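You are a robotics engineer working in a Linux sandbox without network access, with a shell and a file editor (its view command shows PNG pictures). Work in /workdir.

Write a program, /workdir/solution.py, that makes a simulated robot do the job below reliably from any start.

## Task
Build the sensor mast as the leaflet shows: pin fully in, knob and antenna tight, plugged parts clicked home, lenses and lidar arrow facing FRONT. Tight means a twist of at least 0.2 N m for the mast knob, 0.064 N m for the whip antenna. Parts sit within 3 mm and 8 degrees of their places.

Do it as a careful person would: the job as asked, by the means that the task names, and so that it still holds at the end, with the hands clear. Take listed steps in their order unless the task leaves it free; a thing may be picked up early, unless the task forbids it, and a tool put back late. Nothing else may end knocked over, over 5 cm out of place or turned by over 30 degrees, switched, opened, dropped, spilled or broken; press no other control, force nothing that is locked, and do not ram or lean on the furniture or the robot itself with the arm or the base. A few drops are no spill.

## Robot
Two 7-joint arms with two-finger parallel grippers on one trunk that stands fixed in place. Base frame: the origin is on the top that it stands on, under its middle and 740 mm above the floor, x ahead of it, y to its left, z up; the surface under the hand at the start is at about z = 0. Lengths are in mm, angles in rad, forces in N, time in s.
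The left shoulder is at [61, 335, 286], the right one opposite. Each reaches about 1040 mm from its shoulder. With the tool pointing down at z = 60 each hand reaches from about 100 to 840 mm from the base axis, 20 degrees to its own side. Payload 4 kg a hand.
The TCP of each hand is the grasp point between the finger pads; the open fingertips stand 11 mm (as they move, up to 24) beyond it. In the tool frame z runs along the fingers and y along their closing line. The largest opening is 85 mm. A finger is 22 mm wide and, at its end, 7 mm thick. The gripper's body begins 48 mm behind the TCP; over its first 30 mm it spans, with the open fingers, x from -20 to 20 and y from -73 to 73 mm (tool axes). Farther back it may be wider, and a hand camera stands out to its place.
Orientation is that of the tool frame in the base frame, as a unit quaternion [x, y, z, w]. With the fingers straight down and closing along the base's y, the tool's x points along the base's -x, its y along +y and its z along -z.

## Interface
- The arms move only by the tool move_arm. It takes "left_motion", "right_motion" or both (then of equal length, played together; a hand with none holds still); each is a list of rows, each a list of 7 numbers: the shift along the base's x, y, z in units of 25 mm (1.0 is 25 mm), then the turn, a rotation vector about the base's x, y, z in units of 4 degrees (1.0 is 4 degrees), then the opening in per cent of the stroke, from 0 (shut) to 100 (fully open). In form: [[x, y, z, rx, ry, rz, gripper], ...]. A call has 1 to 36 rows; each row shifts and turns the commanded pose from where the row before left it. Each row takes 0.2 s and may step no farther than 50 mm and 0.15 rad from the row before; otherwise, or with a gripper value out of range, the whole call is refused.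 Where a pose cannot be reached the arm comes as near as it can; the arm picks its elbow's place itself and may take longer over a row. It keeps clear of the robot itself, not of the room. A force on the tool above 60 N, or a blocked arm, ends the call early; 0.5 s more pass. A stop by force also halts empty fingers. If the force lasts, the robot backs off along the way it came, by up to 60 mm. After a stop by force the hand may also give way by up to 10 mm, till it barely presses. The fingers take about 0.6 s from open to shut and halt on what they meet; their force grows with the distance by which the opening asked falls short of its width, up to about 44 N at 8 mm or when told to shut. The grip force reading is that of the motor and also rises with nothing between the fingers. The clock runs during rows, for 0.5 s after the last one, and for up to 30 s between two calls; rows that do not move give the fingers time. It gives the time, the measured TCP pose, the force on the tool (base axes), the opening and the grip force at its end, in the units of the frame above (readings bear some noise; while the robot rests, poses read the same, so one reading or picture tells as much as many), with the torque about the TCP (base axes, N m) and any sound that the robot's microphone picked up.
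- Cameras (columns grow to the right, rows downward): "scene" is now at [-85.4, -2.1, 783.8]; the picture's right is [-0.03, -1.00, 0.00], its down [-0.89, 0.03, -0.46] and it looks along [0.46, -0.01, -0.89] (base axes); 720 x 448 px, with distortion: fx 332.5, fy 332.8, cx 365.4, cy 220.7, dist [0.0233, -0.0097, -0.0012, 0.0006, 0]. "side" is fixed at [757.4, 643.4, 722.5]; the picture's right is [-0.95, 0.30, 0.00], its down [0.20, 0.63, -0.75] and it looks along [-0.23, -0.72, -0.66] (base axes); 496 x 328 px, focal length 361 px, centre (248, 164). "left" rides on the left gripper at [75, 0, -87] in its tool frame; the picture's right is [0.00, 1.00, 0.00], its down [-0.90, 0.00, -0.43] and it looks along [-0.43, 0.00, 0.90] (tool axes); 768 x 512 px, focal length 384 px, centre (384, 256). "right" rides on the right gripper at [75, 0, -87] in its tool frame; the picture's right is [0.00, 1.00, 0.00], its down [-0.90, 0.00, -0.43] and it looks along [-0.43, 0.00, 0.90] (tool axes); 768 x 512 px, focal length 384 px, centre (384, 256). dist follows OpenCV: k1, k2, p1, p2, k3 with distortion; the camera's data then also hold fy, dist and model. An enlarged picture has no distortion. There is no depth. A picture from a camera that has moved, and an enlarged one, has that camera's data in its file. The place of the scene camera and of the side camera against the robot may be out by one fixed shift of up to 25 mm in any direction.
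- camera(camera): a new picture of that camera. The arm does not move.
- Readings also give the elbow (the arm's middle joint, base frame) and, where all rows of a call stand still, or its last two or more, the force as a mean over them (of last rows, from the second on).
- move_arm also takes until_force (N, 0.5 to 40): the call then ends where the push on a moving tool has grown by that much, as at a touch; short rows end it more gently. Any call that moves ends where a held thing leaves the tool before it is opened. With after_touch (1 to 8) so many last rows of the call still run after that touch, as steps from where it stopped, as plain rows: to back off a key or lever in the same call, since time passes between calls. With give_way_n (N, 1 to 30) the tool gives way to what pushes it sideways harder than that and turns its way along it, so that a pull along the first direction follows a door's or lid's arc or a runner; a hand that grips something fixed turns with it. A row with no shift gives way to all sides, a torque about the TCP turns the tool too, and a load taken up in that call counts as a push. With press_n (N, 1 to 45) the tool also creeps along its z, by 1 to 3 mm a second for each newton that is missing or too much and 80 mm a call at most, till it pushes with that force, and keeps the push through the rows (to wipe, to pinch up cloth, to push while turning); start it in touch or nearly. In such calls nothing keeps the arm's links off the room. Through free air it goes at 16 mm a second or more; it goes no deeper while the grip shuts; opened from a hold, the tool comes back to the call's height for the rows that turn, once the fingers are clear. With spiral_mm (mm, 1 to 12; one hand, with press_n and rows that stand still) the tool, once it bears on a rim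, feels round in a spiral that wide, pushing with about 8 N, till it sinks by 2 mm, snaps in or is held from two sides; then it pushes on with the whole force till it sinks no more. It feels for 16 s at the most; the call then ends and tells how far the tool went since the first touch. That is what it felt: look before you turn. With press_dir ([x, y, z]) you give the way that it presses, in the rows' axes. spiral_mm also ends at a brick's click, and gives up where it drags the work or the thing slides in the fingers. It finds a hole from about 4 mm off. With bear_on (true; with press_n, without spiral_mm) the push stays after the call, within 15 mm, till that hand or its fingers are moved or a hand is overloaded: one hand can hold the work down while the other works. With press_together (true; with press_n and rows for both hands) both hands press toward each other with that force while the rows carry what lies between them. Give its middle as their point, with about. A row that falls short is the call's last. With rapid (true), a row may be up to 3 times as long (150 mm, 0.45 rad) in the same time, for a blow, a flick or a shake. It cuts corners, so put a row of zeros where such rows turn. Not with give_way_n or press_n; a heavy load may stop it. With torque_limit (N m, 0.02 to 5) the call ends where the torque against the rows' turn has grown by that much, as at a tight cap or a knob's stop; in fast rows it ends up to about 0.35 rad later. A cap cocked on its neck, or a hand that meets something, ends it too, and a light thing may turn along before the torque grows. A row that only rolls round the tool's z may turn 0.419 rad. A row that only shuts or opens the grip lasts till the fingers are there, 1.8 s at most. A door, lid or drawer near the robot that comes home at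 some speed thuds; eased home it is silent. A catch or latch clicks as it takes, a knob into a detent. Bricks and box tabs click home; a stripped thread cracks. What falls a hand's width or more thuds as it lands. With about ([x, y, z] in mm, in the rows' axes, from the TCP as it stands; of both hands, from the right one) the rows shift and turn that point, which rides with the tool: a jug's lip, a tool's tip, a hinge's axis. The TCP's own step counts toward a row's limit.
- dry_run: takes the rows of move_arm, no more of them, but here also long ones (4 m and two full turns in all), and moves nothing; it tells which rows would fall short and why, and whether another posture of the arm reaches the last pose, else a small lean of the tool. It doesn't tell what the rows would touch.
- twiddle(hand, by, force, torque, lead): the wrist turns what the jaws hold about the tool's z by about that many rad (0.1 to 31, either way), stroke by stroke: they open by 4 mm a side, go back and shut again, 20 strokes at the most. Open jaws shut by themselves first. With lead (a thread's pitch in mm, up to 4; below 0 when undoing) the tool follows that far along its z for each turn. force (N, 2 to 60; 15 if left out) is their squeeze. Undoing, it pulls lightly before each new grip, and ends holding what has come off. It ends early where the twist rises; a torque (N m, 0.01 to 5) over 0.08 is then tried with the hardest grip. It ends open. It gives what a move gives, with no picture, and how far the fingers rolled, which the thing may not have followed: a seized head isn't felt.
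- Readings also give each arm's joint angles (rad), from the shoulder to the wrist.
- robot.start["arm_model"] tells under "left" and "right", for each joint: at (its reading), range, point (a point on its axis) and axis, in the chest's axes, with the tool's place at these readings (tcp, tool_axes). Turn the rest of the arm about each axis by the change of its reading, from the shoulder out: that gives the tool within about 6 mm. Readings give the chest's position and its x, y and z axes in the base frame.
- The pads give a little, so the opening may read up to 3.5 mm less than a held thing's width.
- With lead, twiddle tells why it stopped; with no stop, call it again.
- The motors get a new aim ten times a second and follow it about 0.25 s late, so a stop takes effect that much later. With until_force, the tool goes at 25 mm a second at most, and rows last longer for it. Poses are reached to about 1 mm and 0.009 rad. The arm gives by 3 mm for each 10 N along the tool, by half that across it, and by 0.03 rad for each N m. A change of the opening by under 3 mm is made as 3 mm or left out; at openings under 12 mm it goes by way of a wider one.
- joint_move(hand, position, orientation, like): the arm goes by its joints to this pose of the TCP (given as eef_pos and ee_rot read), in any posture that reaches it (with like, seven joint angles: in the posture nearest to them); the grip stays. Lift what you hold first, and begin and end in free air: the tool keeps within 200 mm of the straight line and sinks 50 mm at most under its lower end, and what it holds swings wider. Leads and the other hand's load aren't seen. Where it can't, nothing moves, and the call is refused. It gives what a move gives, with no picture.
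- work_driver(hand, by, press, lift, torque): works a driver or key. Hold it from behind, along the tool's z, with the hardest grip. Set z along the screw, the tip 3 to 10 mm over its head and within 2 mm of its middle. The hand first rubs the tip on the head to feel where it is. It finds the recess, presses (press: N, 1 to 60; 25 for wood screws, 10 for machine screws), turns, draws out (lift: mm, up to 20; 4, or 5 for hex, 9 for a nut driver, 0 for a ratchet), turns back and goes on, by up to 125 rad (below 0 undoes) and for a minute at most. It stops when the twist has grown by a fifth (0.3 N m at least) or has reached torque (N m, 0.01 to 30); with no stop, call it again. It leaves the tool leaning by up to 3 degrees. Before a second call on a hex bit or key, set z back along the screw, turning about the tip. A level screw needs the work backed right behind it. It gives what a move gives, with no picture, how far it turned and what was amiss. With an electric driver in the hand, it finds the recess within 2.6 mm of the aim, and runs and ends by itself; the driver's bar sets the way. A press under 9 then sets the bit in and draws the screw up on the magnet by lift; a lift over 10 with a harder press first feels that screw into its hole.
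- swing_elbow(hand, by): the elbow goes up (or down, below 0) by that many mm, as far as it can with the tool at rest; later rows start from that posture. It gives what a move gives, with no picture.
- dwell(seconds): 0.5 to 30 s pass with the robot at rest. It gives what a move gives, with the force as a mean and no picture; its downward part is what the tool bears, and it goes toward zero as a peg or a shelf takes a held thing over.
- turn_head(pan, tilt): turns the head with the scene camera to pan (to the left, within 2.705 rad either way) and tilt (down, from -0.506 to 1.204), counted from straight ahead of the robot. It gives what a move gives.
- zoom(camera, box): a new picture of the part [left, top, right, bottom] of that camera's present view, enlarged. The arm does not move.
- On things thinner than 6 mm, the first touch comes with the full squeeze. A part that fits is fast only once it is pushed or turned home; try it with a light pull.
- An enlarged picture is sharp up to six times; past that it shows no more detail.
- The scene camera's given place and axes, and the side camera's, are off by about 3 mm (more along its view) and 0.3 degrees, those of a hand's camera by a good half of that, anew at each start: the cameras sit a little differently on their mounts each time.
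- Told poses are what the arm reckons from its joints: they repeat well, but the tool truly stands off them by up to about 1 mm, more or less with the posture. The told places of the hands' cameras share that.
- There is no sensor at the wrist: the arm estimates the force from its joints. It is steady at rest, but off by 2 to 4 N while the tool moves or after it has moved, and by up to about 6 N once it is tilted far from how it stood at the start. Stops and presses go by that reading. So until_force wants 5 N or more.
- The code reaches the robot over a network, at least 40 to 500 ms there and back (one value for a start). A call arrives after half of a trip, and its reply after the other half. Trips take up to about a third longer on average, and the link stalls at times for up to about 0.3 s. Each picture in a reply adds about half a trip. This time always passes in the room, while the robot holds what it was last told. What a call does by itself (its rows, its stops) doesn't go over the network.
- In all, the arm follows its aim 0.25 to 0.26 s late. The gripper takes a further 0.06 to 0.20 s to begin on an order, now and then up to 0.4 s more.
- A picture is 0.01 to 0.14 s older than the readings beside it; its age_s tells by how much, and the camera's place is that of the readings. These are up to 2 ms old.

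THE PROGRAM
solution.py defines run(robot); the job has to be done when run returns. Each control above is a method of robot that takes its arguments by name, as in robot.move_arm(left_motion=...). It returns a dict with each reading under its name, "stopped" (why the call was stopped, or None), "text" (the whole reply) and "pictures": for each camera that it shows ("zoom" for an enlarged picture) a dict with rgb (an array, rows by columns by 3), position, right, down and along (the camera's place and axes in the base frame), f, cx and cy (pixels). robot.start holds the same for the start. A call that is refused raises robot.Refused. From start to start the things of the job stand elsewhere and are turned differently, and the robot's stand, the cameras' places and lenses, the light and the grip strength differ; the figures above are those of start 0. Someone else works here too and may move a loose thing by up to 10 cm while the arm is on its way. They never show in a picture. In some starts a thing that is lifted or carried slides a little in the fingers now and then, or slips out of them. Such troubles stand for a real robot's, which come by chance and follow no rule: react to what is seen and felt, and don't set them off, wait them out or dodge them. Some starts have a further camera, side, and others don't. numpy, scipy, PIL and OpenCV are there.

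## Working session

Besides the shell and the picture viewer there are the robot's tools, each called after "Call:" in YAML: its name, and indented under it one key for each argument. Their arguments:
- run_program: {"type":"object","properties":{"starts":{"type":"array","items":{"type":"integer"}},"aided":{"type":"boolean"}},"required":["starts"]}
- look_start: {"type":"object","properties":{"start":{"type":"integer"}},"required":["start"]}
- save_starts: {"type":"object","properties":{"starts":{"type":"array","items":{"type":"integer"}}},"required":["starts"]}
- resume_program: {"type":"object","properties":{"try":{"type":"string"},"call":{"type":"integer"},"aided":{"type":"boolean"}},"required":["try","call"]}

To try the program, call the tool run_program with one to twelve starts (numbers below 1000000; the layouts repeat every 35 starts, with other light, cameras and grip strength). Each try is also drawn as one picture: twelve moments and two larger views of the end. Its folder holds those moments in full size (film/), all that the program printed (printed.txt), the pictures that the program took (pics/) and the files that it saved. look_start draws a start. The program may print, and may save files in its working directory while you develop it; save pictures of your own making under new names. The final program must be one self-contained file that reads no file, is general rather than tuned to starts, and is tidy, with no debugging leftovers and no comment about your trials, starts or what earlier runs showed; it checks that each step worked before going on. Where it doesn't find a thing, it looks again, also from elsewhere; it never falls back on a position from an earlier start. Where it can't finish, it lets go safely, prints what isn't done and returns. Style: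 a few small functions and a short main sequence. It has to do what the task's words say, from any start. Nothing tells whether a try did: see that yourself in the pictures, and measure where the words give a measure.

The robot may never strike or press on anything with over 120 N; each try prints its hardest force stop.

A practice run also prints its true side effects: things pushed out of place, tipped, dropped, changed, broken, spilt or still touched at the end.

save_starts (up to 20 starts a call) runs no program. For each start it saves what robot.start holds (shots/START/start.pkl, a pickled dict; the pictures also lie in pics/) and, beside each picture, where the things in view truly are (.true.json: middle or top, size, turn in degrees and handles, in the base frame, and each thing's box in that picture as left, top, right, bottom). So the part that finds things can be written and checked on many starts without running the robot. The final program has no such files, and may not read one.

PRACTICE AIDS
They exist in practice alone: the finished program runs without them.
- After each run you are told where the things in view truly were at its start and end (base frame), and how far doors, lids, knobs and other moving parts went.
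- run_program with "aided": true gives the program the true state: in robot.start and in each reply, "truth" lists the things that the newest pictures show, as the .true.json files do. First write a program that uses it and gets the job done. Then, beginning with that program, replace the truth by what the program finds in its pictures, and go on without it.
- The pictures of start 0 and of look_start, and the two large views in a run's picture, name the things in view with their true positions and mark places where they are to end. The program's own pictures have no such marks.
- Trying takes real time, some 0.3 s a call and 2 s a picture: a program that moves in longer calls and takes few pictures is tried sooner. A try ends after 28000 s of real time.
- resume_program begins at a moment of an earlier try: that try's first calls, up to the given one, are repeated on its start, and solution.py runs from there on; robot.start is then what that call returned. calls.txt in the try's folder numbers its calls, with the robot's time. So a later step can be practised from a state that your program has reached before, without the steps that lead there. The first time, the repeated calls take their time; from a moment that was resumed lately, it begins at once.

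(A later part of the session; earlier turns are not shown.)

```bash
cd /workdir && cat src/j_job.py
```

```text
# ------------------------------------------------------------------ handling the parts

def look_at(hand, shape, at, screens):
    return hand.look(screens, place(at @ shift(shape.middle)), 2 * shape.radius + 36)


def set_out(bench, hand, opening, goal):
    """Draws empty fingers back until they have room to take an opening, and goes to a posture with it."""
    sweep = np.vstack([gripper_points(round(width))[0] for width in np.linspace(hand.width, opening, 5)])
    backs = np.outer(np.arange(0, 61, 10), -hand.tool[:3, 2])
    back = backs[np.argmax(clearance(bench.obstacles(), carry(shift(backs) @ hand.tool, sweep), 8).min(1))]
    if back.any():
        hand.glide(back, 14)
    hand.grip(opening)
    bench.go(hand, goal)
    hand.clicked = False


def last_look(bench, hand, part):
    """The pose of a part as the hand that is about to take it sees it."""
    shape = part.kind.shape
    view = look_at(hand, shape, part.at, bench.things(part))
    if view.sees(carry(part.at, shape.rough.skin)).mean() < 0.5:
        return part.at
    at, matches = fit(shape, part.at, [view], 2, (1.5, 1.5, 0.1, 0.005, 0.005, 0.02))
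    if matches.mean() < 0.75 * GOOD_MATCH:
        bench.doubted[part.kind.name].append(place(part.at))
        raise Trouble("it no longer lies where it was")
    return at


def pick(bench, part, move):
    hand = move.hand
    set_out(bench, hand, move.width + PLAY, move.approach)
    part.at = last_look(bench, hand, part) @ move.twin
    hand.glide_to(part.at @ move.grip @ shift(-35 * Z))
    hand.glide_to(part.at @ move.grip, 5, until_force=14)
    if length(gap(hand.tool, part.at @ move.grip)[:3]) > 3:
        raise Trouble("the fingers met something on their way to it")
    hand.grip(0)
    missed = move.width - hand.width - 0.5  # more than nothing where a pad has passed by a peg or a lens
    if not -3 < missed < (14 if move.aside and part.kind.flat_sides else 3):
        raise Trouble("the fingers did not close on it as planned")
    off = place(inverse(hand.tool) @ part.at @ move.grip)
    off[1] = (missed > 3) * np.copysign(missed / 2, -place(inverse(move.grip) @ shift(part.kind.heart))[1])
    hand.load, hand.held = part, shift(off) @ inverse(move.grip)
    if hand.glide(LIFT * Z, 5, until_force=20)["stopped"]:
        let_go(hand)
        raise Trouble("it does not come free")


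def sight_load(hand, screens):
    """Finds how the load sits between the pads. One picture tells little about its distance from the
    camera, so that is left as it was, unless the load has plainly sagged or swung."""
    shape, tool = hand.load.kind.shape, hand.tool
    view = look_at(hand, shape, hand.load_at, screens)
    sight, fall = tool @ turn(Y, [-36, np.arctan2(-tool[2, 0], -tool[2, 2]) / DEG])
    at, matches = fit(shape, hand.load_at, [view], 1.5, (2, 0.5, 0.1, 0.005, 0.01, 0.02), sight[:3, :3])
    swings = tool @ shift(10 * Z) @ turn(Y, [0, -6, 6, -13, 13]) @ shift(-10 * Z) @ hand.held
    slid, match = best_fit(shape, product(shift(np.outer(np.arange(0, 25, 4), fall[:3, 2])), swings), [view],
                           reach=1.5, doubt=(0.1, 0.5, 2, 0.01, 0.06, 0.03), axes=fall[:3, :3])
    if max(match, matches.mean()) < GOOD_MATCH:
        raise Trouble("it does not sit in the fingers as it should")
    plainly = match > 1.15 * matches.mean() or length(gap(hand.load_at, at)[:3]) > 2 and match > matches.mean()
    hand.held = inverse(tool) @ (slid if plainly else at)


def let_go(hand):
    if hand.load:
        hand.load.at, hand.load = hand.load_at, None
    if not hand.opening:
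        hand.grip(hand.width + PLAY)
    hand.withdraw(-BACK_OFF * hand.tool[:3, 2], 14)


def set_down(hand, target):
    """Lowers the load until it touches, however low it hangs, and lets go."""
    if not hand.glide_to(shift(12 * Z) @ target @ inverse(hand.held), 3, until_force=9)["stopped"]:
        hand.glide(-20 * Z, 1.5, until_force=7)
    let_go(hand)


def bring(bench, part, move):
    """Takes a part to its target; at a rest it is set down."""
    bench.shunned += [part.at @ move.twin @ move.grip, move.target @ move.grip]
    pick(bench, part, move)
    bench.go(move.hand, move.arrival)
    if move.aside:
        sight_load(move.hand, bench.things())
        set_down(move.hand, move.target)


def put_back(bench, hand):
    """Sets a load that may have slid down on bare board, or else where it was taken."""
    part, held = hand.load, hand.held
    poses = np.vstack([part.at[None], free_rests(bench, part)])
    rests = Station(bench, part, poses, (inverse(held)[None], np.r_[hand.width], np.r_[0]), (LIFT + SAG) * Z)
    swing = length(gap(hand.load_at, poses)[:, 3:5])
    costs = rests.costs[hand][:, 0] + swing + 5 * (np.arange(len(poses)) == 0)
    if hand.room_after(bench.obstacles(), [SAG * Z]) > 5:
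        hand.glide(SAG * Z, 5, until_force=15)
        hand.held = inverse(hand.tool) @ shift(-SAG * Z) @ hand.load_at
    for best in np.argsort(costs)[:min(6, np.isfinite(costs).sum())]:
        with contextlib.suppress(NoWay):
            bench.go(hand, rests.arrival(hand, best, 0))
            hand.held = held
            return set_down(hand, poses[best])
    hand.glide(-hand.tool[2, 3] * Z, 3, until_force=7)
    let_go(hand)


def shove(bench, part):
    """Pushes a part that leaves no room for a grip into the open."""
    move, step = plan_shove(bench, part)
    hand = move.hand
    set_out(bench, hand, 0, move.approach)
    if not hand.glide_to(move.target @ move.grip, 5, until_force=9)["stopped"]:
        hand.glide(step, 3, until_force=9)
        part.at = shift(step - 7 * unit(step)) @ part.at
    hand.withdraw(-3 * unit(step) - BACK_OFF * hand.tool[:3, 2], 8)


def make_room(bench, part):
    """Sets aside a loose neighbour of a part that cannot be gripped; failing that, the part is pushed."""
    point = part.middle
    near = [other for other in bench.loose() if other.at is not None and 0 < length(other.middle - point) < NEAR]
    for other in sorted(near, key=lambda other: length(other.middle - point)):
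        inspect(bench, other)
        move = plan_removal(bench, other, point)
        if move.hand:
            return bring(bench, other, move)
        inspect(bench, part)
    shove(bench, part)


def clear_hands(bench):
    """Sets down what a hand still holds, and draws it back into free air."""
    for hand in bench.hands * 3:
        with contextlib.suppress(Trouble):
            if hand.load:
                put_back(bench, hand)
            elif not hand.opening and hand.width > 3 or hand.room(bench.obstacles(), hand.angles[None]) < 6:
                let_go(hand)


# ------------------------------------------------------------------ fitting the parts

def peek(bench, hand, host):
    """Shifts the hand aside until its camera sees the host past the load."""
    offsets = grid(*[np.arange(-160, 161, 40)] * 2).reshape(-1, 3)
    view, points = hand.look([(hand.load.kind.shape, hand.load_at)]), carry(host.at, host.kind.shape.rough.skin)
    seen = np.array([view.sees(points - offset).mean() for offset in offsets])
    free = hand.room_after(bench.obstacles(), offsets) > 10
    hand.glide(offsets[np.argmax(free * seen - length(offsets) / 400)], 15)


def sight_host(bench, hand, host):
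    """Finds the foot or the deck anew; the hand moves for that where it would see it hidden or edge on."""
    start, rise = hand.aim, (110 + place(host.at - hand.tool @ hand.mount)) * Z
    if hand.load and hand.load.kind.shape is DECK:
        peek(bench, hand, host)
    elif rise[2] > 45 and hand.room_after(bench.obstacles(), np.outer([0.3, 0.6, 1], rise)).min() > 4:
        hand.glide(rise, 15)
    view = hand.look(bench.things(host) + ([(hand.load.kind.shape, hand.load_at)] if hand.load else []))
    if hand.aim is not start:
        hand.glide_to(start, 15)
    at, matches = fit(host.kind.shape, host.at, [view], 2.5, (1.5, 1.5, 0.7, 0.003, 0.003, 0.02))
    if matches.mean() < GOOD_MATCH:
        raise Trouble(f"the {host.kind.name} is not where it was")
    bench.move(host, at)


def line_up(bench, hand, host, seat):
    """Brings the load to just outside its seat."""
    sight_host(bench, hand, host)
    sight_load(hand, bench.things())
    kind, tool = hand.load.kind, host.at @ seat @ inverse(hand.held)
    askew = kind.pitch and length(carry(hand.held, np.outer([0, 25], Z))[:, :2]).max() > 2
    if askew or clearance(bench.obstacles(), carry(tool, gripper_points(round(hand.width))[0])).min() < -1:
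        raise Trouble("it has slid too far in the fingers")
    hand.glide_to(host.at @ seat @ shift((kind.depth + 5) * Z) @ inverse(hand.held), 6)


def press(hand, way, force, **options):
    return hand.glide(0 * Z, rest=9, press_n=force, press_dir=unit(way).tolist(), **options)


def enter(bench, hand, host, seat):
    """Feeds the load into its seat, and tells how far it still stands out. Where it is blocked at the
    mouth, it draws back, looks again and feels round."""
    kind = hand.load.kind
    entered = 2.9 if kind.flat_sides else 5.3  # a load that stops within so many mm has passed the mouth
    for tries, lift in enumerate((0, 0, 1.5, -1.5) if kind.shape is PIN else (0, 0, 0)):
        line_up(bench, hand, host, shift(lift * Z) @ seat)
        home = host.at @ shift(lift * Z) @ seat
        hand.glide_to(home @ shift(-1.5 * Z) @ inverse(hand.held), 3, until_force=9)
        if tries and kind.shape is not PIN and place(inverse(home) @ hand.load_at)[2] > entered:
            press(hand, -Z, 10, spiral_mm=4)
        short = place(inverse(home) @ hand.load_at)[2]
        if kind.shape is PIN and 3.5 < short < 32:
            return short
        if hand.clicked or abs(short) < entered:
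            return 0
        hand.withdraw((kind.depth + HOVER - short) * home[:3, 2], 8)
    raise Trouble("it does not enter its seat")


def click_home(bench, hand, part, forces):
    """Presses harder and harder until the plug clicks, leaning a little inward so that the foot stays down."""
    height, inward = hand.tool[2, 3], place(bench.foot.at) - 900 * Z - place(part.at)
    for force in forces:
        if hand.clicked or hand.tool[2, 3] < height - 10:
            break
        press(hand, inward, force, give_way_n=2)


def screw_on(hand, home):
    """Sets the load on its stud and turns it tight; if it binds too soon, it is undone again."""
    part, kind, rolled, stop = hand.load, hand.load.kind, 0, None
    hand.glide(-home[:3, 2] * 12, 2, until_force=7)
    hand.load, part.at = None, home
    while not stop and rolled < 2 * kind.run_down + 10:
        reply = hand.twiddle(30, torque=kind.torque, lead=kind.pitch)
        rolled, stop = rolled + reply["fingers rolled"], reply["stopped"]
    if "twist" not in (stop or ""):
        raise Trouble("it does not come tight")
    if rolled < kind.run_down / 2:
        hand.twiddle(-rolled - 4, lead=-kind.pitch)
        raise Trouble("it binds before it is down")


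def seat_load(bench, hand, host, seat):
    """Screws or plugs the load in, as far as the grip allows, and tells how far it then stands out."""
    part = hand.load
    if part.kind.pitch:
        line_up(bench, hand, host, seat)
        screw_on(hand, host.at @ seat)
    short = enter(bench, hand, host, seat) if hand.load else 0
    part.at = host.at @ seat
    if part.kind.clicks:
        click_home(bench, hand, part, (12, 20))
    elif hand.load and part.kind.shape is not PIN:
        press(hand, -Z, 12)
    return short


def check_seated(bench, hand, part, host, seat):
    """Looks whether the part sits in its seat, in doubt also from other sides."""
    if part.kind.shape is not DECK:
        with contextlib.suppress(Trouble):
            sight_host(bench, hand, host)
    shape, part.at = part.kind.shape, host.at @ seat
    for again in (False, True):
        views = close_views(bench, part) if again else [look_at(hand, shape, part.at, bench.things(part))]
        at, match = best_fit(shape, part.at @ shift(np.outer([0, 3, 6], Z)), views, reach=1 + again,
                             axes=part.at[:3, :3], doubt=(0.2 + again, 0.2 + again, 3, 0.01, 0.01, 0.03))
        if match > 0.75 * GOOD_MATCH and place(inverse(part.at) @ at)[2] < 4:
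            return
    raise Trouble("it is not to be seen in its seat")


def fingertip_push(bench, part):
    """Pushes a fitted part fully home with the shut fingertips; to a level one they swing in from the wrist."""
    swing = np.cross(part.at[:3, 2], Z)
    way_out = np.r_[part.at[:3, 2] * (HOVER + 40 * length(swing)), 0.22 * swing]
    holds = touches(part.kind.shape.corners[:, 2].max(), 10 if part.kind.clicks else 90)
    station = Station(bench, part, part.at[None] @ shift(3 * length(swing) * Z), holds, way_out, back_off=0)
    move = best_move(part, station, station)
    if move.hand is None:
        raise Trouble("no hand can reach its top")
    hand = move.hand
    bench.shunned.append(part.at @ move.grip)
    set_out(bench, hand, 0, move.arrival)
    if part.kind.clicks:
        sight_host(bench, hand, part.host)
    hand.glide_to(part.at @ shift(9 * Z) @ move.grip, 5, until_force=9)
    hand.glide_to(part.at @ shift(-4 * Z) @ move.grip, 1, until_force=8)
    short = place(inverse(part.at) @ hand.tool @ inverse(move.grip))[2]
    if part.kind.clicks:
        click_home(bench, hand, part, (20, 27, 33, 39, 45, 45))
    hand.withdraw(way_out, 8)
    part.home = hand.clicked if part.kind.clicks else short < 4
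    if not part.home:
        raise Trouble("it does not go fully home")


def advance(bench, part, host, seats):
    """Moves a part into one of the seats, or to where it can be gripped better."""
    inspect(bench, part)
    move = plan(bench, part, host.at @ seats)
    if move.hand is None:
        return make_room(bench, part)
    hand, seat = move.hand, inverse(host.at) @ move.target
    bring(bench, part, move)
    if not move.aside:
        short = seat_load(bench, hand, host, seat)
        let_go(hand)
        check_seated(bench, hand, part, host, seat @ shift(short * Z))
        part.host, part.at = host, host.at @ seat
        part.home = hand.clicked if part.kind.clicks else not short


# ------------------------------------------------------------------ the job

def install(bench, name):
    """Fits a loose part of the kind into one of its free seats."""
    part = bench.loose(name)[0]
    bench.parts.append(bench.parts.pop(bench.parts.index(part)))  # after a failure its twin goes first
    host = bench.part(next(host for kind, host, _ in STEPS if kind == name))
    taken = [place(inverse(host.at) @ other.at) for other in bench.parts if other.host is host]
    seats = [seat for kind, _, seat in STEPS if kind == name and all(length(place(seat) - at) > 5 for at in taken)]
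    for _ in range(8):
        advance(bench, part, host, np.array(seats))
        if part.host:
            return part
    raise Trouble("no grip leads to its seat")


def persist(bench, what, step, subject, tries):
    """Tries a step several times; after each trouble the hands are cleared and the table is looked over."""
    bench.shunned.clear()
    for again in range(tries):
        try:
            if again:
                survey(bench)
            return step(bench, subject)
        except Trouble as trouble:
            print(f"{what}: {trouble}")
            clear_hands(bench)
    raise Trouble(f"gave up on the {what}")


def look_round(bench):
    for hand in bench.hands:
        hand.glide((400 - hand.tool[2, 3]) * Z, 40)
        hand.calibrate()
    aim_cameras(bench, find_kit(bench) + survey(bench) + close_views(bench, bench.foot))


def run(robot):
    bench = Bench(robot)
    try:
        look_round(bench)
        for name, _, _ in STEPS:
            part = persist(bench, name, install, name, 10)
            if not part.home:
                persist(bench, f"push on the {name}", fingertip_push, part, 3)
            if name in ("knob", "antenna", "receiver"):  # the pin creeps out as the mast is rocked
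                with contextlib.suppress(Trouble):
                    persist(bench, "push on the pin", fingertip_push, bench.part("pin"), 1)
        persist(bench, "last push on the pin", fingertip_push, bench.part("pin"), 3)
        print("The sensor mast is built.")
    except Trouble as trouble:
        print(f"Not finished: {trouble}. Still loose: {[part.kind.name for part in bench.loose()]}")
    for hand in bench.hands:
        with contextlib.suppress(Trouble):
            travel(hand, hand.rest, bench.obstacles() + bench.other(hand).body())
```

```bash
cd /workdir; ls runs/*/grab.pkl | wc -l; ls runs/*/grab.pkl | tr '\n' ' ' | cut -c1-1500; cat src/a_geom.py src/e_fit.py src/f_sight.py
```

```text
42
runs/017_start1/grab.pkl runs/017_start13/grab.pkl runs/017_start20/grab.pkl runs/017_start27/grab.pkl runs/017_start31/grab.pkl runs/017_start34/grab.pkl runs/017_start4/grab.pkl runs/017_start8/grab.pkl runs/018_start0/grab.pkl runs/018_start10/grab.pkl runs/018_start12/grab.pkl runs/018_start14/grab.pkl runs/018_start3/grab.pkl runs/018_start5/grab.pkl runs/018_start6/grab.pkl runs/018_start7/grab.pkl runs/018_start8/grab.pkl runs/018_start9/grab.pkl runs/022_start50/grab.pkl runs/022_start51/grab.pkl runs/022_start52/grab.pkl runs/022_start53/grab.pkl runs/022_start54/grab.pkl runs/022_start56/grab.pkl runs/022_start57/grab.pkl runs/022_start58/grab.pkl runs/022_start59/grab.pkl runs/022_start60/grab.pkl runs/022_start61/grab.pkl runs/022_start63/grab.pkl runs/023_start37/grab.pkl runs/023_start41/grab.pkl runs/023_start46/grab.pkl runs/023_start49/grab.pkl runs/023_start56/grab.pkl runs/023_start57/grab.pkl runs/023_start64/grab.pkl runs/023_start65/grab.pkl runs/026_start75/grab.pkl runs/027_start78/grab.pkl runs/027_start87/grab.pkl runs/028_start102/grab.pkl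 
"""Builds the sensor mast: finds each part with the hand cameras, plans a grip and fits it."""
import contextlib
import itertools
from dataclasses import dataclass, replace
from functools import cached_property, lru_cache, reduce

import cv2
import numpy as np
from scipy.spatial import ConvexHull
from scipy.spatial.transform import Rotation

# ------------------------------------------------------------------ poses (4 x 4, mm)

X, Y, Z = np.eye(3)
DEG = np.pi / 180


def pose(rotation=np.eye(3), position=(0, 0, 0)):
    out = np.zeros(np.broadcast_shapes(np.shape(rotation)[:-2], np.shape(position)[:-1]) + (4, 4))
    out[..., :3, :3], out[..., :3, 3], out[..., 3, 3] = rotation, position, 1
    return out


def shift(vector):
    return pose(position=vector)


def over(x, y, z=0):
    return shift([x, y, z])


def turn(axis, degrees):
    return pose(Rotation.from_rotvec(np.multiply.outer(np.multiply(degrees, DEG), axis)).as_matrix())


def inverse(a):
    return np.linalg.inv(a)


def carry(a, points):
    return points @ np.swapaxes(a[..., :3, :3], -1, -2) + a[..., None, :3, 3]


def place(a):
    return a[..., :3, 3]


def length(vectors):
    return np.sqrt(np.sum(np.square(vectors), axis=-1))


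def unit(vectors):
    return vectors / np.maximum(length(vectors), 1e-9)[..., None]


def between(points, low, high):
    inside = (points > low) & (points < high)
    return inside[..., 0] & inside[..., 1] & inside[..., -1]


def gap(a, b):
    """The shift and the turn, in base axes, that lead from pose a to pose b."""
    spin = b[..., :3, :3] @ np.swapaxes(a[..., :3, :3], -1, -2)
    spin = Rotation.from_matrix(spin.reshape(-1, 3, 3)).as_rotvec().reshape(spin.shape[:-1])
    return np.concatenate([place(b) - place(a), spin], axis=-1)


def nudge(a, step):
    """Pose a after a shift and, if the step has one, a turn about its own origin, both in base axes."""
    if step.shape[-1] == 3:
        return shift(step) @ a
    return pose(Rotation.from_rotvec(step[..., 3:]).as_matrix() @ a[..., :3, :3], place(a) + step[..., :3])


def product(*poses):
    """Every chain of one pose from each of the given sets."""
    return reduce(lambda a, b: (a.reshape(-1, 1, 4, 4) @ b).reshape(-1, 4, 4), poses)


def grid(xs, ys, z=0):
    return np.stack(np.broadcast_arrays(*np.meshgrid(xs, ys), z), -1).astype(float)


LEANS = turn(Z, np.arange(120) * 137.508) @ turn(Y, np.arccos(np.linspace(1, -1, 120)) / DEG)
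DIRECTIONS = LEANS[:, :3, 2]


# ------------------------------------------------------------------ fitting shapes to pictures

# Each paint as normal spreads of log(red / green), log(green / blue) and log(green): means, then widths.
PAINTS = {
    BOARD_PAINT: [(0.2, 0.32, 4.95, 0.035, 0.045, 0.18), (0.22, 0.33, 4.7, 0.04, 0.055, 0.28)],
    MAT: [(-0.2, 0.27, 5.0, 0.045, 0.045, 0.18), (-0.19, 0.28, 4.75, 0.055, 0.055, 0.28)],
    WOOD: [(0.22, 0.4, 5.1, 0.05, 0.06, 0.3)],
    BLACK: [(0.05, 0.1, 4.35, 0.04, 0.045, 0.25), (0.08, 0.2, 3.8, 0.1, 0.11, 0.22)],
    GREY: [(0.02, 0.08, 4.75, 0.035, 0.04, 0.22), (0.07, 0.14, 4.4, 0.07, 0.07, 0.3)],
    WHITE: [(0.04, 0.11, 5.42, 0.03, 0.045, 0.12), (0.05, 0.12, 5.25, 0.03, 0.045, 0.16)],
    STEEL: [(0.06, 0.13, 5.15, 0.05, 0.07, 0.28), (0.17, 0.28, 4.8, 0.08, 0.1, 0.3)],
    BRASS: [(0.38, 0.75, 4.4, 0.08, 0.15, 0.3), (0.17, 0.45, 5.15, 0.07, 0.17, 0.25)],
    YELLOW: [(0.24, 1.3, 4.95, 0.08, 0.3, 0.32), (0.08, 0.65, 5.45, 0.07, 0.35, 0.13)],
    ORANGE: [(0.64, 1.5, 4.7, 0.07, 0.4, 0.28), (0.48, 0.7, 4.9, 0.1, 0.25, 0.25)],
    RED: [(1.05, 0.17, 4.25, 0.24, 0.07, 0.36)],
    GREEN: [(-0.76, 0.61, 4.85, 0.09, 0.06, 0.32), (-0.48, 0.47, 5.15, 0.12, 0.07, 0.18)],
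    BLUE: [(-0.26, -0.27, 4.75, 0.09, 0.1, 0.36)],
    GLASS: [(-0.25, -0.42, 4.1, 0.09, 0.18, 0.3), (-0.12, -0.1, 4.2, 0.09, 0.12, 0.35),
            (0.1, 0.07, 4.2, 0.07, 0.07, 0.3)],
    PAPER: [(0.05, 0.12, 5.25, 0.03, 0.045, 0.18), (0.04, 0.11, 4.7, 0.06, 0.06, 0.4)]}


def colours(logs):
    """The three numbers by which paints are told, from the logarithms of red, green and blue."""
    red, green, blue = np.moveaxis(logs, -1, 0)
    return np.stack([red - green, green - blue, green])


def colour_cast(views):
    """The shift of hue that puts the board, the mat and the paper among the commonest colours of the views."""
    *hues, light = np.hstack([colours(view.logs[::8, ::8].reshape(-1, 3)) for view in views])
    counts = np.histogram2d(*hues, 201, [(-1.005, 1.005)] * 2, weights=(light > 4.6) & (light < 5.5))[0]
    common = np.log(cv2.GaussianBlur(counts, (0, 0), 2) + 0.1)
    casts = grid(*[np.arange(-0.3, 0.3, 0.01)] * 2).reshape(-1, 3)
    cells = np.int32(100 * (casts[:, None] + [PAINTS[paint][0][:3] for paint in (BOARD_PAINT, MAT, PAPER)]) + 100.5)
    return np.float32(casts[np.argmax(common[cells[..., 0], cells[..., 1]].sum(1))])


class View:
    """A picture, the pose of its camera and the things (shape, pose) that may stand in its way."""

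    def __init__(self, picture, camera, screens=(), hand=None):
        self.rgb, self.focal, self.hand = picture["rgb"], picture["f"], hand
        self.centre = np.array([picture["cx"], picture["cy"]]) - 0.5
        self.camera, self.screens = camera, list(screens)
        self.logs = cv2.GaussianBlur(np.log(self.rgb + np.float32(12)), (0, 0), 1.1)
        self.reset()

    def reset(self, known=()):
        """Frees every second pixel for searches, but for those of the screens and of known things."""
        self.free = np.pad(np.ones_like(self.rgb[2:-2:2, 2:-2:2, 0]), 1)
        for shape, at in [*self.screens, *known]:
            self.blank(shape, at)

    @cached_property
    def slopes(self):
        across, down = (cv2.Sobel(self.logs, -1, *order) / 8 for order in ((1, 0), (0, 1)))
        return np.dstack([(across * across).sum(2), (across * down).sum(2), (down * down).sum(2)])

    @cached_property
    def likeness(self):
        """For each paint and every second pixel: from -1 (looks like the table) to 1 (looks like that paint)."""
        colour = colours(self.logs[::2, ::2])
        colour -= np.multiply.outer(self.hand.cast, np.clip((5.59 - colour[2]) / 0.2, 0, 1))  # glare shows no cast
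        chance = np.array([np.mean([np.exp(-0.5 * np.square((colour - spread[:3]) / spread[3:]).sum(0))
                                    / spread[3:].prod() for spread in np.float32(PAINTS[paint])[..., None, None]], 0)
                           for paint in sorted(PAINTS)])
        rest = np.tensordot([0.5, 0.35, 0.15], chance[:3], 1) + 0.03 * chance[3:].max(0) + 0.02
        return np.float32(np.clip(np.log(chance / rest + 1e-9) / 3, -1, 1))

    def blank(self, shape, at):
        """Leaves the pixels of a known thing out of all further searches."""
        for _, hull in shape.solids:
            outline = cv2.convexHull(np.int32(self.project(carry(at, hull.points)) / 2 + 0.5))
            cv2.fillConvexPoly(self.free, outline, 0)
            cv2.polylines(self.free, [outline], True, 0, int(2.5 * self.scale(place(at))) + 1)

    def pixels(self, points, poses=np.eye(4)[None]):
        """Where the points fall in `free`, as flat indices, when each of the poses carries them."""
        lens = np.c_[np.diag([self.focal, self.focal, 0])[:, :2], [*self.centre + 1, 2], np.zeros(3)]
        chains = np.swapaxes(lens @ inverse(self.camera) @ poses, 0, 1).astype(np.float32, order="C")
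        across, down, depth = chains @ np.float32(np.c_[points, np.ones(len(points))].T)
        depth, (rows, columns) = np.maximum(depth, 1), self.free.shape
        row, column = np.clip(down / depth, 0, rows - 1), np.clip(across / depth, 0, columns - 1)
        return np.int32(row) * columns + np.int32(column)

    def project(self, points):
        local = (points - place(self.camera)) @ self.camera[:3, :3]
        return local[..., :2] / np.maximum(local[..., 2:], 1) * self.focal + self.centre

    def scale(self, point):
        """Pixels for each mm at a point."""
        return self.focal / max((point - place(self.camera)) @ self.camera[:3, 2], 30)

    def frames(self, points):
        return between(self.project(points), 3, np.array(self.rgb.shape[1::-1]) - 4)

    def sees(self, points):
        seen = self.frames(points)
        for shape, at in self.screens:
            back = inverse(at)
            eye, local = place(back @ self.camera), carry(back, points)
            near = seen & (length(np.cross(unit(local - eye), shape.middle - eye)) < shape.radius)
            if near.any():
                seen[near] = ~shape.hides(eye, local[near]) & (shape.distance(local[near], 1) > -1)
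        return seen


def sample(image, pixels):
    return cv2.remap(image, pixels.astype(np.float32), None, cv2.INTER_LINEAR)


def edge_pull(shape, at, view, reach):
    """How the picture's edges within about `reach` mm pull on a shape: the normal equations for a
    step of its pose, and how well each of its visible edge points is matched."""
    points, along = shape.edges_seen(place(inverse(at) @ view.camera))
    points, along = carry(at, points), along @ at[:3, :3].T
    seen = view.sees(points)
    if seen.sum() < 8:
        return np.zeros((6, 6)), np.zeros(6), np.zeros(1)
    points, along, scale = points[seen], along[seen], view.scale(points[seen].mean(0))
    pixels = view.project(points)
    normal = unit(view.project(points + 0.1 * along) - pixels)[:, ::-1] * [1, -1]
    spread = max(reach * scale, 1.0)
    offsets = np.arange(-int(2.5 * spread) - 2, int(2.5 * spread) + 3)
    xx, xy, yy = np.moveaxis(sample(view.slopes, pixels[:, None] + normal[:, None] * offsets[:, None]), 2, 0)
    energy = xx * normal[:, :1] ** 2 + 2 * xy * normal[:, :1] * normal[:, 1:] + yy * normal[:, 1:] ** 2
    slope = np.sqrt(np.maximum(4 * energy - 3 * (xx + yy), 0))
    before, peak, after = slope[:, :-2], slope[:, 1:-1], slope[:, 2:]
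    where = offsets[1:-1] + np.clip((after - before) / np.maximum(4 * peak - 2 * before - 2 * after, 1e-9), -1, 1)
    weight = ((peak > before) & (peak >= after)) * peak ** 3 / (peak ** 3 + 0.022 ** 3)
    weight = weight * np.exp(-0.5 * (where / spread) ** 2)
    total = weight.sum(1)
    miss = (weight * where).sum(1) / (total + 1e-9) / scale
    pull = np.stack([np.sum((view.project(points + 0.1 * axis) - pixels) * normal, 1) for axis in (X, Y, Z)], 1)
    jac = np.c_[pull, np.cross(points - place(at), pull)] * 10 / scale
    trust = total / (total + 0.15) / (0.3 + reach) ** 2
    return jac.T @ (jac * trust[:, None]), jac.T @ (trust * miss), weight.max(1)


def adjust(shape, at, views, links, doubt, reach):
    """Finds unknowns of the given doubt that bring the shape onto the edges of all views; each view's
    link turns the unknowns into a step of the pose. Gives them and how well each edge point matches."""
    unknowns, prior = np.zeros(len(doubt)), np.diag(1 / np.square(doubt))
    for now in [*np.geomspace(reach, 0.25, int(4 * np.log2(reach / 0.25)) + 2), 0.25]:
        pulls = [edge_pull(shape, nudge(at, link @ unknowns), view, now) for view, link in zip(views, links)]
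        matrix = prior + sum(link.T @ pull[0] @ link for pull, link in zip(pulls, links))
        vector = sum(link.T @ pull[1] for pull, link in zip(pulls, links)) - prior @ unknowns
        unknowns += np.linalg.solve(matrix, vector)
    return unknowns, np.concatenate([pull[2] for pull in pulls])


def fit(shape, at, views, reach=2.0, doubt=(5, 5, 5, 0.2, 0.2, 0.2), axes=np.eye(3)):
    """Refines a pose whose doubt is given along `axes`; each further view may itself be a little off."""
    links = [np.c_[np.kron(np.eye(2), axes), np.kron(own[1:], np.eye(6, 3))] for own in np.eye(len(views))]
    unknowns, matches = adjust(shape, at, views, links, np.r_[doubt, [0.4] * 3 * (len(views) - 1)], reach)
    return nudge(at, np.mean(links, 0) @ unknowns), matches


# ------------------------------------------------------------------ recognising things

ON_TABLE = (9, 9, 0.01, 1e-5, 1e-5, 0.1)  # the doubt about a thing that stands level at a known height
GOOD_MATCH, CLEAR_MATCH = 0.4, 0.55  # shares of a shape's edges that the pictures bear out


def paint_score(shape, poses, views):
    """For each pose, the area that the shape explains better than the table does, and its whole area."""
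    total, back = np.zeros((2, len(poses))), inverse(poses)
    for view in views:
        pixels = view.pixels(shape.skin, poses)
        likeness = view.likeness.take(pixels + shape.paints * view.free.size) * view.free.take(pixels)
        area = shape.skin_seen(place(back @ view.camera))
        total += [np.sum(area * likeness, 1), area.sum(1)]
    return total


def distinct(poses, twins):
    """Which poses differ from all those before them."""
    z_alike, x_alike = (poses[:, :3, axis] @ poses[:, :3, axis].T for axis in (2, 0))
    x_alike = np.abs(np.sin(np.arccos(np.clip(x_alike, -1, 1)) * twins / 2)) < 0.13 * twins
    near = length(place(poses)[:, None] - place(poses)) < 10
    return ~np.triu((z_alike > 0.97) & x_alike & near, 1).any(0)


def storey(height):
    """About the height of what lies under a thing: the table or the mounted deck."""
    return np.where(height > 100, DECK_TOP - 5, 0)


def search(shape, poses, views, wobble, twins=1, effort=300):
    """Lets the best of the given poses climb to where the shape's paints suit the views; best first."""
    dice, pivot = np.random.default_rng(0), shift(shape.middle)
    scores = np.concatenate([paint_score(shape.rough, batch, views)[0]
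                             for batch in np.array_split(poses, len(poses) // 2000 + 1)])
    for keep, size in zip(np.geomspace(effort / 2, effort / 20, 14).astype(int), np.geomspace(1, 0.12, 14)):
        poses = poses[np.argsort(-scores)[:2 * keep]]
        poses = poses[distinct(poses, twins)][:keep]
        brood = 3 * effort // len(poses)
        steps = dice.normal(size=(len(poses) * brood, 6)) * wobble * size
        steps[::brood] = 0
        trials = nudge(np.repeat(poses @ pivot, brood, 0), steps) @ inverse(pivot)
        if wobble[2]:
            lowest = trials[:, 2, 3] + (trials[:, 2, :3] @ shape.corners.T).min(1)
            trials[:, 2, 3] += np.clip(lowest, storey(lowest) - 1, storey(lowest) + FOOT_TOP) - lowest
        scores = paint_score(shape, trials, views)[0]
        best = scores.reshape(-1, brood).argmax(1) + np.arange(len(poses)) * brood
        poses, scores = trials[best], scores[best]
    poses = poses[np.argsort(-scores)]
    return poses[distinct(poses, twins)]


def best_fit(shape, poses, views, **options):
    """Fits from each pose; gives the fit that suits paints and edges best, and the share of its edges that match."""
    poses, matches = zip(*(fit(shape, at, views, **options) for at in poses))
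    explained, whole = paint_score(shape, np.array(poses), views)
    edges = np.array([np.sum(match - 0.3) for match in matches]) / max(map(len, matches))
    best = np.argmax(explained / whole.max() + 1.5 * edges)
    return poses[best], matches[best].mean()


def settle(shape, at, match, views):
    """Takes a part that seems to lean only a little as level, where the views bear that out as well."""
    up, pivot = at[2, :3], shift(shape.middle)
    square = up * (np.repeat([length(up[:2]), abs(up[2])], [2, 1]) > 0.13)
    lean = pose(Rotation.align_vectors([up], [square])[0].as_matrix())
    flat, matches = fit(shape, at @ pivot @ lean @ inverse(pivot), views, 1.5, (3, 3, 3, 1e-4, 1e-4, 0.1))
    return (flat, matches.mean()) if matches.mean() > 0.92 * match else (at, match)


def cross_hole(at, views):
    """Above 0 where the views show the mast's hole as this pose has it, below 0 where on the other faces."""
    total, span, faces = 0, np.arange(-3, 3.1, 0.5), at @ turn(Z, [0, 90, 180, 270]) @ MAST_HOLE
    for view, (sign, face) in itertools.product(views, zip((1, -1, 1, -1), faces)):
        points = carry(face, grid(span, span + 1, 0.3).reshape(-1, 3))
        squareness = unit(place(view.camera) - place(face)) @ face[:3, 2]
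        if squareness > 0.15 and view.sees(points).all():
            contrast = sample(view.logs[..., 1], view.project(points).reshape(len(span), -1, 2)).std(1).mean()
            total += sign * squareness * np.log(contrast / 0.035 + 0.1)
    return total


def spots(kind, views, kit, heights):
    """Where on the table the views show a blot of the kind's paints, and how clearly; the clearest first."""
    found = []
    for height in heights:
        points = carry(kit, grid(np.arange(-520, 560, 3), np.arange(-230, 300, 3), height))
        marked, free = 0, np.float32(0.3)
        for view in views:
            pixels = view.pixels(points.reshape(-1, 3)).reshape(points.shape[:2])
            marked += (np.maximum(view.likeness[list(kind.marks)].max(0), 0) * view.free).take(pixels)
            free += view.free.take(pixels)
        inner, outer = (np.divide(*(cv2.GaussianBlur(image, (0, 0), kind.blot * size) for image in (marked, free)))
                        for size in (0.2, 0.55))
        blots = inner - 1.3 * outer
        peaks = (blots == cv2.dilate(blots, np.ones((int(kind.blot) | 1,) * 2))) & (blots > 0.12)
        found += zip(blots[peaks], points[peaks])
    return sorted(found, key=lambda spot: -spot[0])


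def guesses(kind, spot, views, effort=300):
    """The poses in which a part may rest on a level top at the spot."""
    poses = product(turn(Z, np.arange(0, 360, 15)), kind.shape.lies)
    poses[:, :3, 3] += (spot - place(poses @ shift(kind.heart))) * [1, 1, 0] + (storey(spot[2]) + 8) * Z
    return search(kind.shape, poses, views, [*[kind.shape.radius / 8] * 3, 0, 0, 0.15], kind.twins, effort)


def evidence(shape, at, views):
    """How well the views bear a pose out, by its paints and by its edges."""
    total, count = 0, 0.7
    for view in views:
        seen = view.free.take(view.pixels(shape.rough.skin, at[None])).mean()
        explained, whole = paint_score(shape, at[None], [view])[:, 0]
        total += explained / whole + 2 * seen * (edge_pull(shape, at, view, 1.5)[2].mean() - 0.3)
        count += seen
    return total / count


def locate(kind, views, kit, doubted, upstairs):
    """The rough pose of the likeliest part of a kind in views of the whole table, or None."""
    found = [(1, kit @ MAST_STAND)] if kind.shape is MAST and not doubted else []
    heights = [*kind.heights, *[kind.heights[0] + DECK_TOP - BOARD_TOP] * upstairs]
    for clearness, spot in spots(kind, views, kit, heights)[:4 + len(doubted)]:
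        near = [view for view in views if view.free.take(view.pixels(spot[None]))]
        if near:
            found.append((clearness, best_fit(kind.shape, guesses(kind, spot, near, 100)[:2], near)[0]))
    merits = [2 * clearness + evidence(kind.shape, at, views)
              - 0.6 * sum(length(place(at) - point) < 40 for point in doubted) for clearness, at in found]
    return found[np.argmax(merits)][1] if max(merits, default=0) > 0.7 else None


def recognise(kind, rough, views):
    """The pose of a part in close views, and the share of its edges that they bear out."""
    shape, heart = kind.shape, shift(kind.heart)
    resting = guesses(kind, place(rough @ heart), views)
    tumbled = product(shift(place(resting[0] @ heart)), LEANS, turn(Z, np.arange(0, 360 / kind.twins, 20)))
    tumbled = search(shape, tumbled @ inverse(heart), views, np.repeat([shape.radius / 8, 0.15], 3), kind.twins)
    at, _ = best_fit(shape, [rough, *resting[:4], *tumbled[:4]], views)
    flips = at @ heart @ pose(Rotation.create_group("O").as_matrix()) @ inverse(heart)
    flips = search(shape, flips, views, np.repeat([shape.radius / 8, 0], 3), kind.twins, 160)
    at, match = settle(shape, *best_fit(shape, [at, *flips[:6]], views), views)
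    return at @ turn(Z, 90 * (shape is MAST and cross_hole(at, views) < 0)), match


def find_standing(shape, views, pitch):
    """The likeliest poses of a large thing that stands upright somewhere on the table."""
    places = shift(grid(np.arange(50, 900, pitch), np.arange(-600, 600, pitch)))
    poses = product(places, turn(Z, np.arange(0, 360, 20)))
    return search(shape, poses, views, [pitch / 3, pitch / 3, 0, 0, 0, 0.1], effort=200)


def find_again(shape, at, views, reach):
    """The pose of a level thing that may have been pushed some way."""
    span = np.arange(-120, 121, 20)
    poses = product(at, shift(grid(span, span)), turn(Z, [-20, 0, 20]))
    rough = search(shape, poses, views, [7, 7, 0, 0, 0, 0.1], effort=100)[0]
    return best_fit(shape, [at, rough], views, reach=reach, doubt=ON_TABLE)[0]
```

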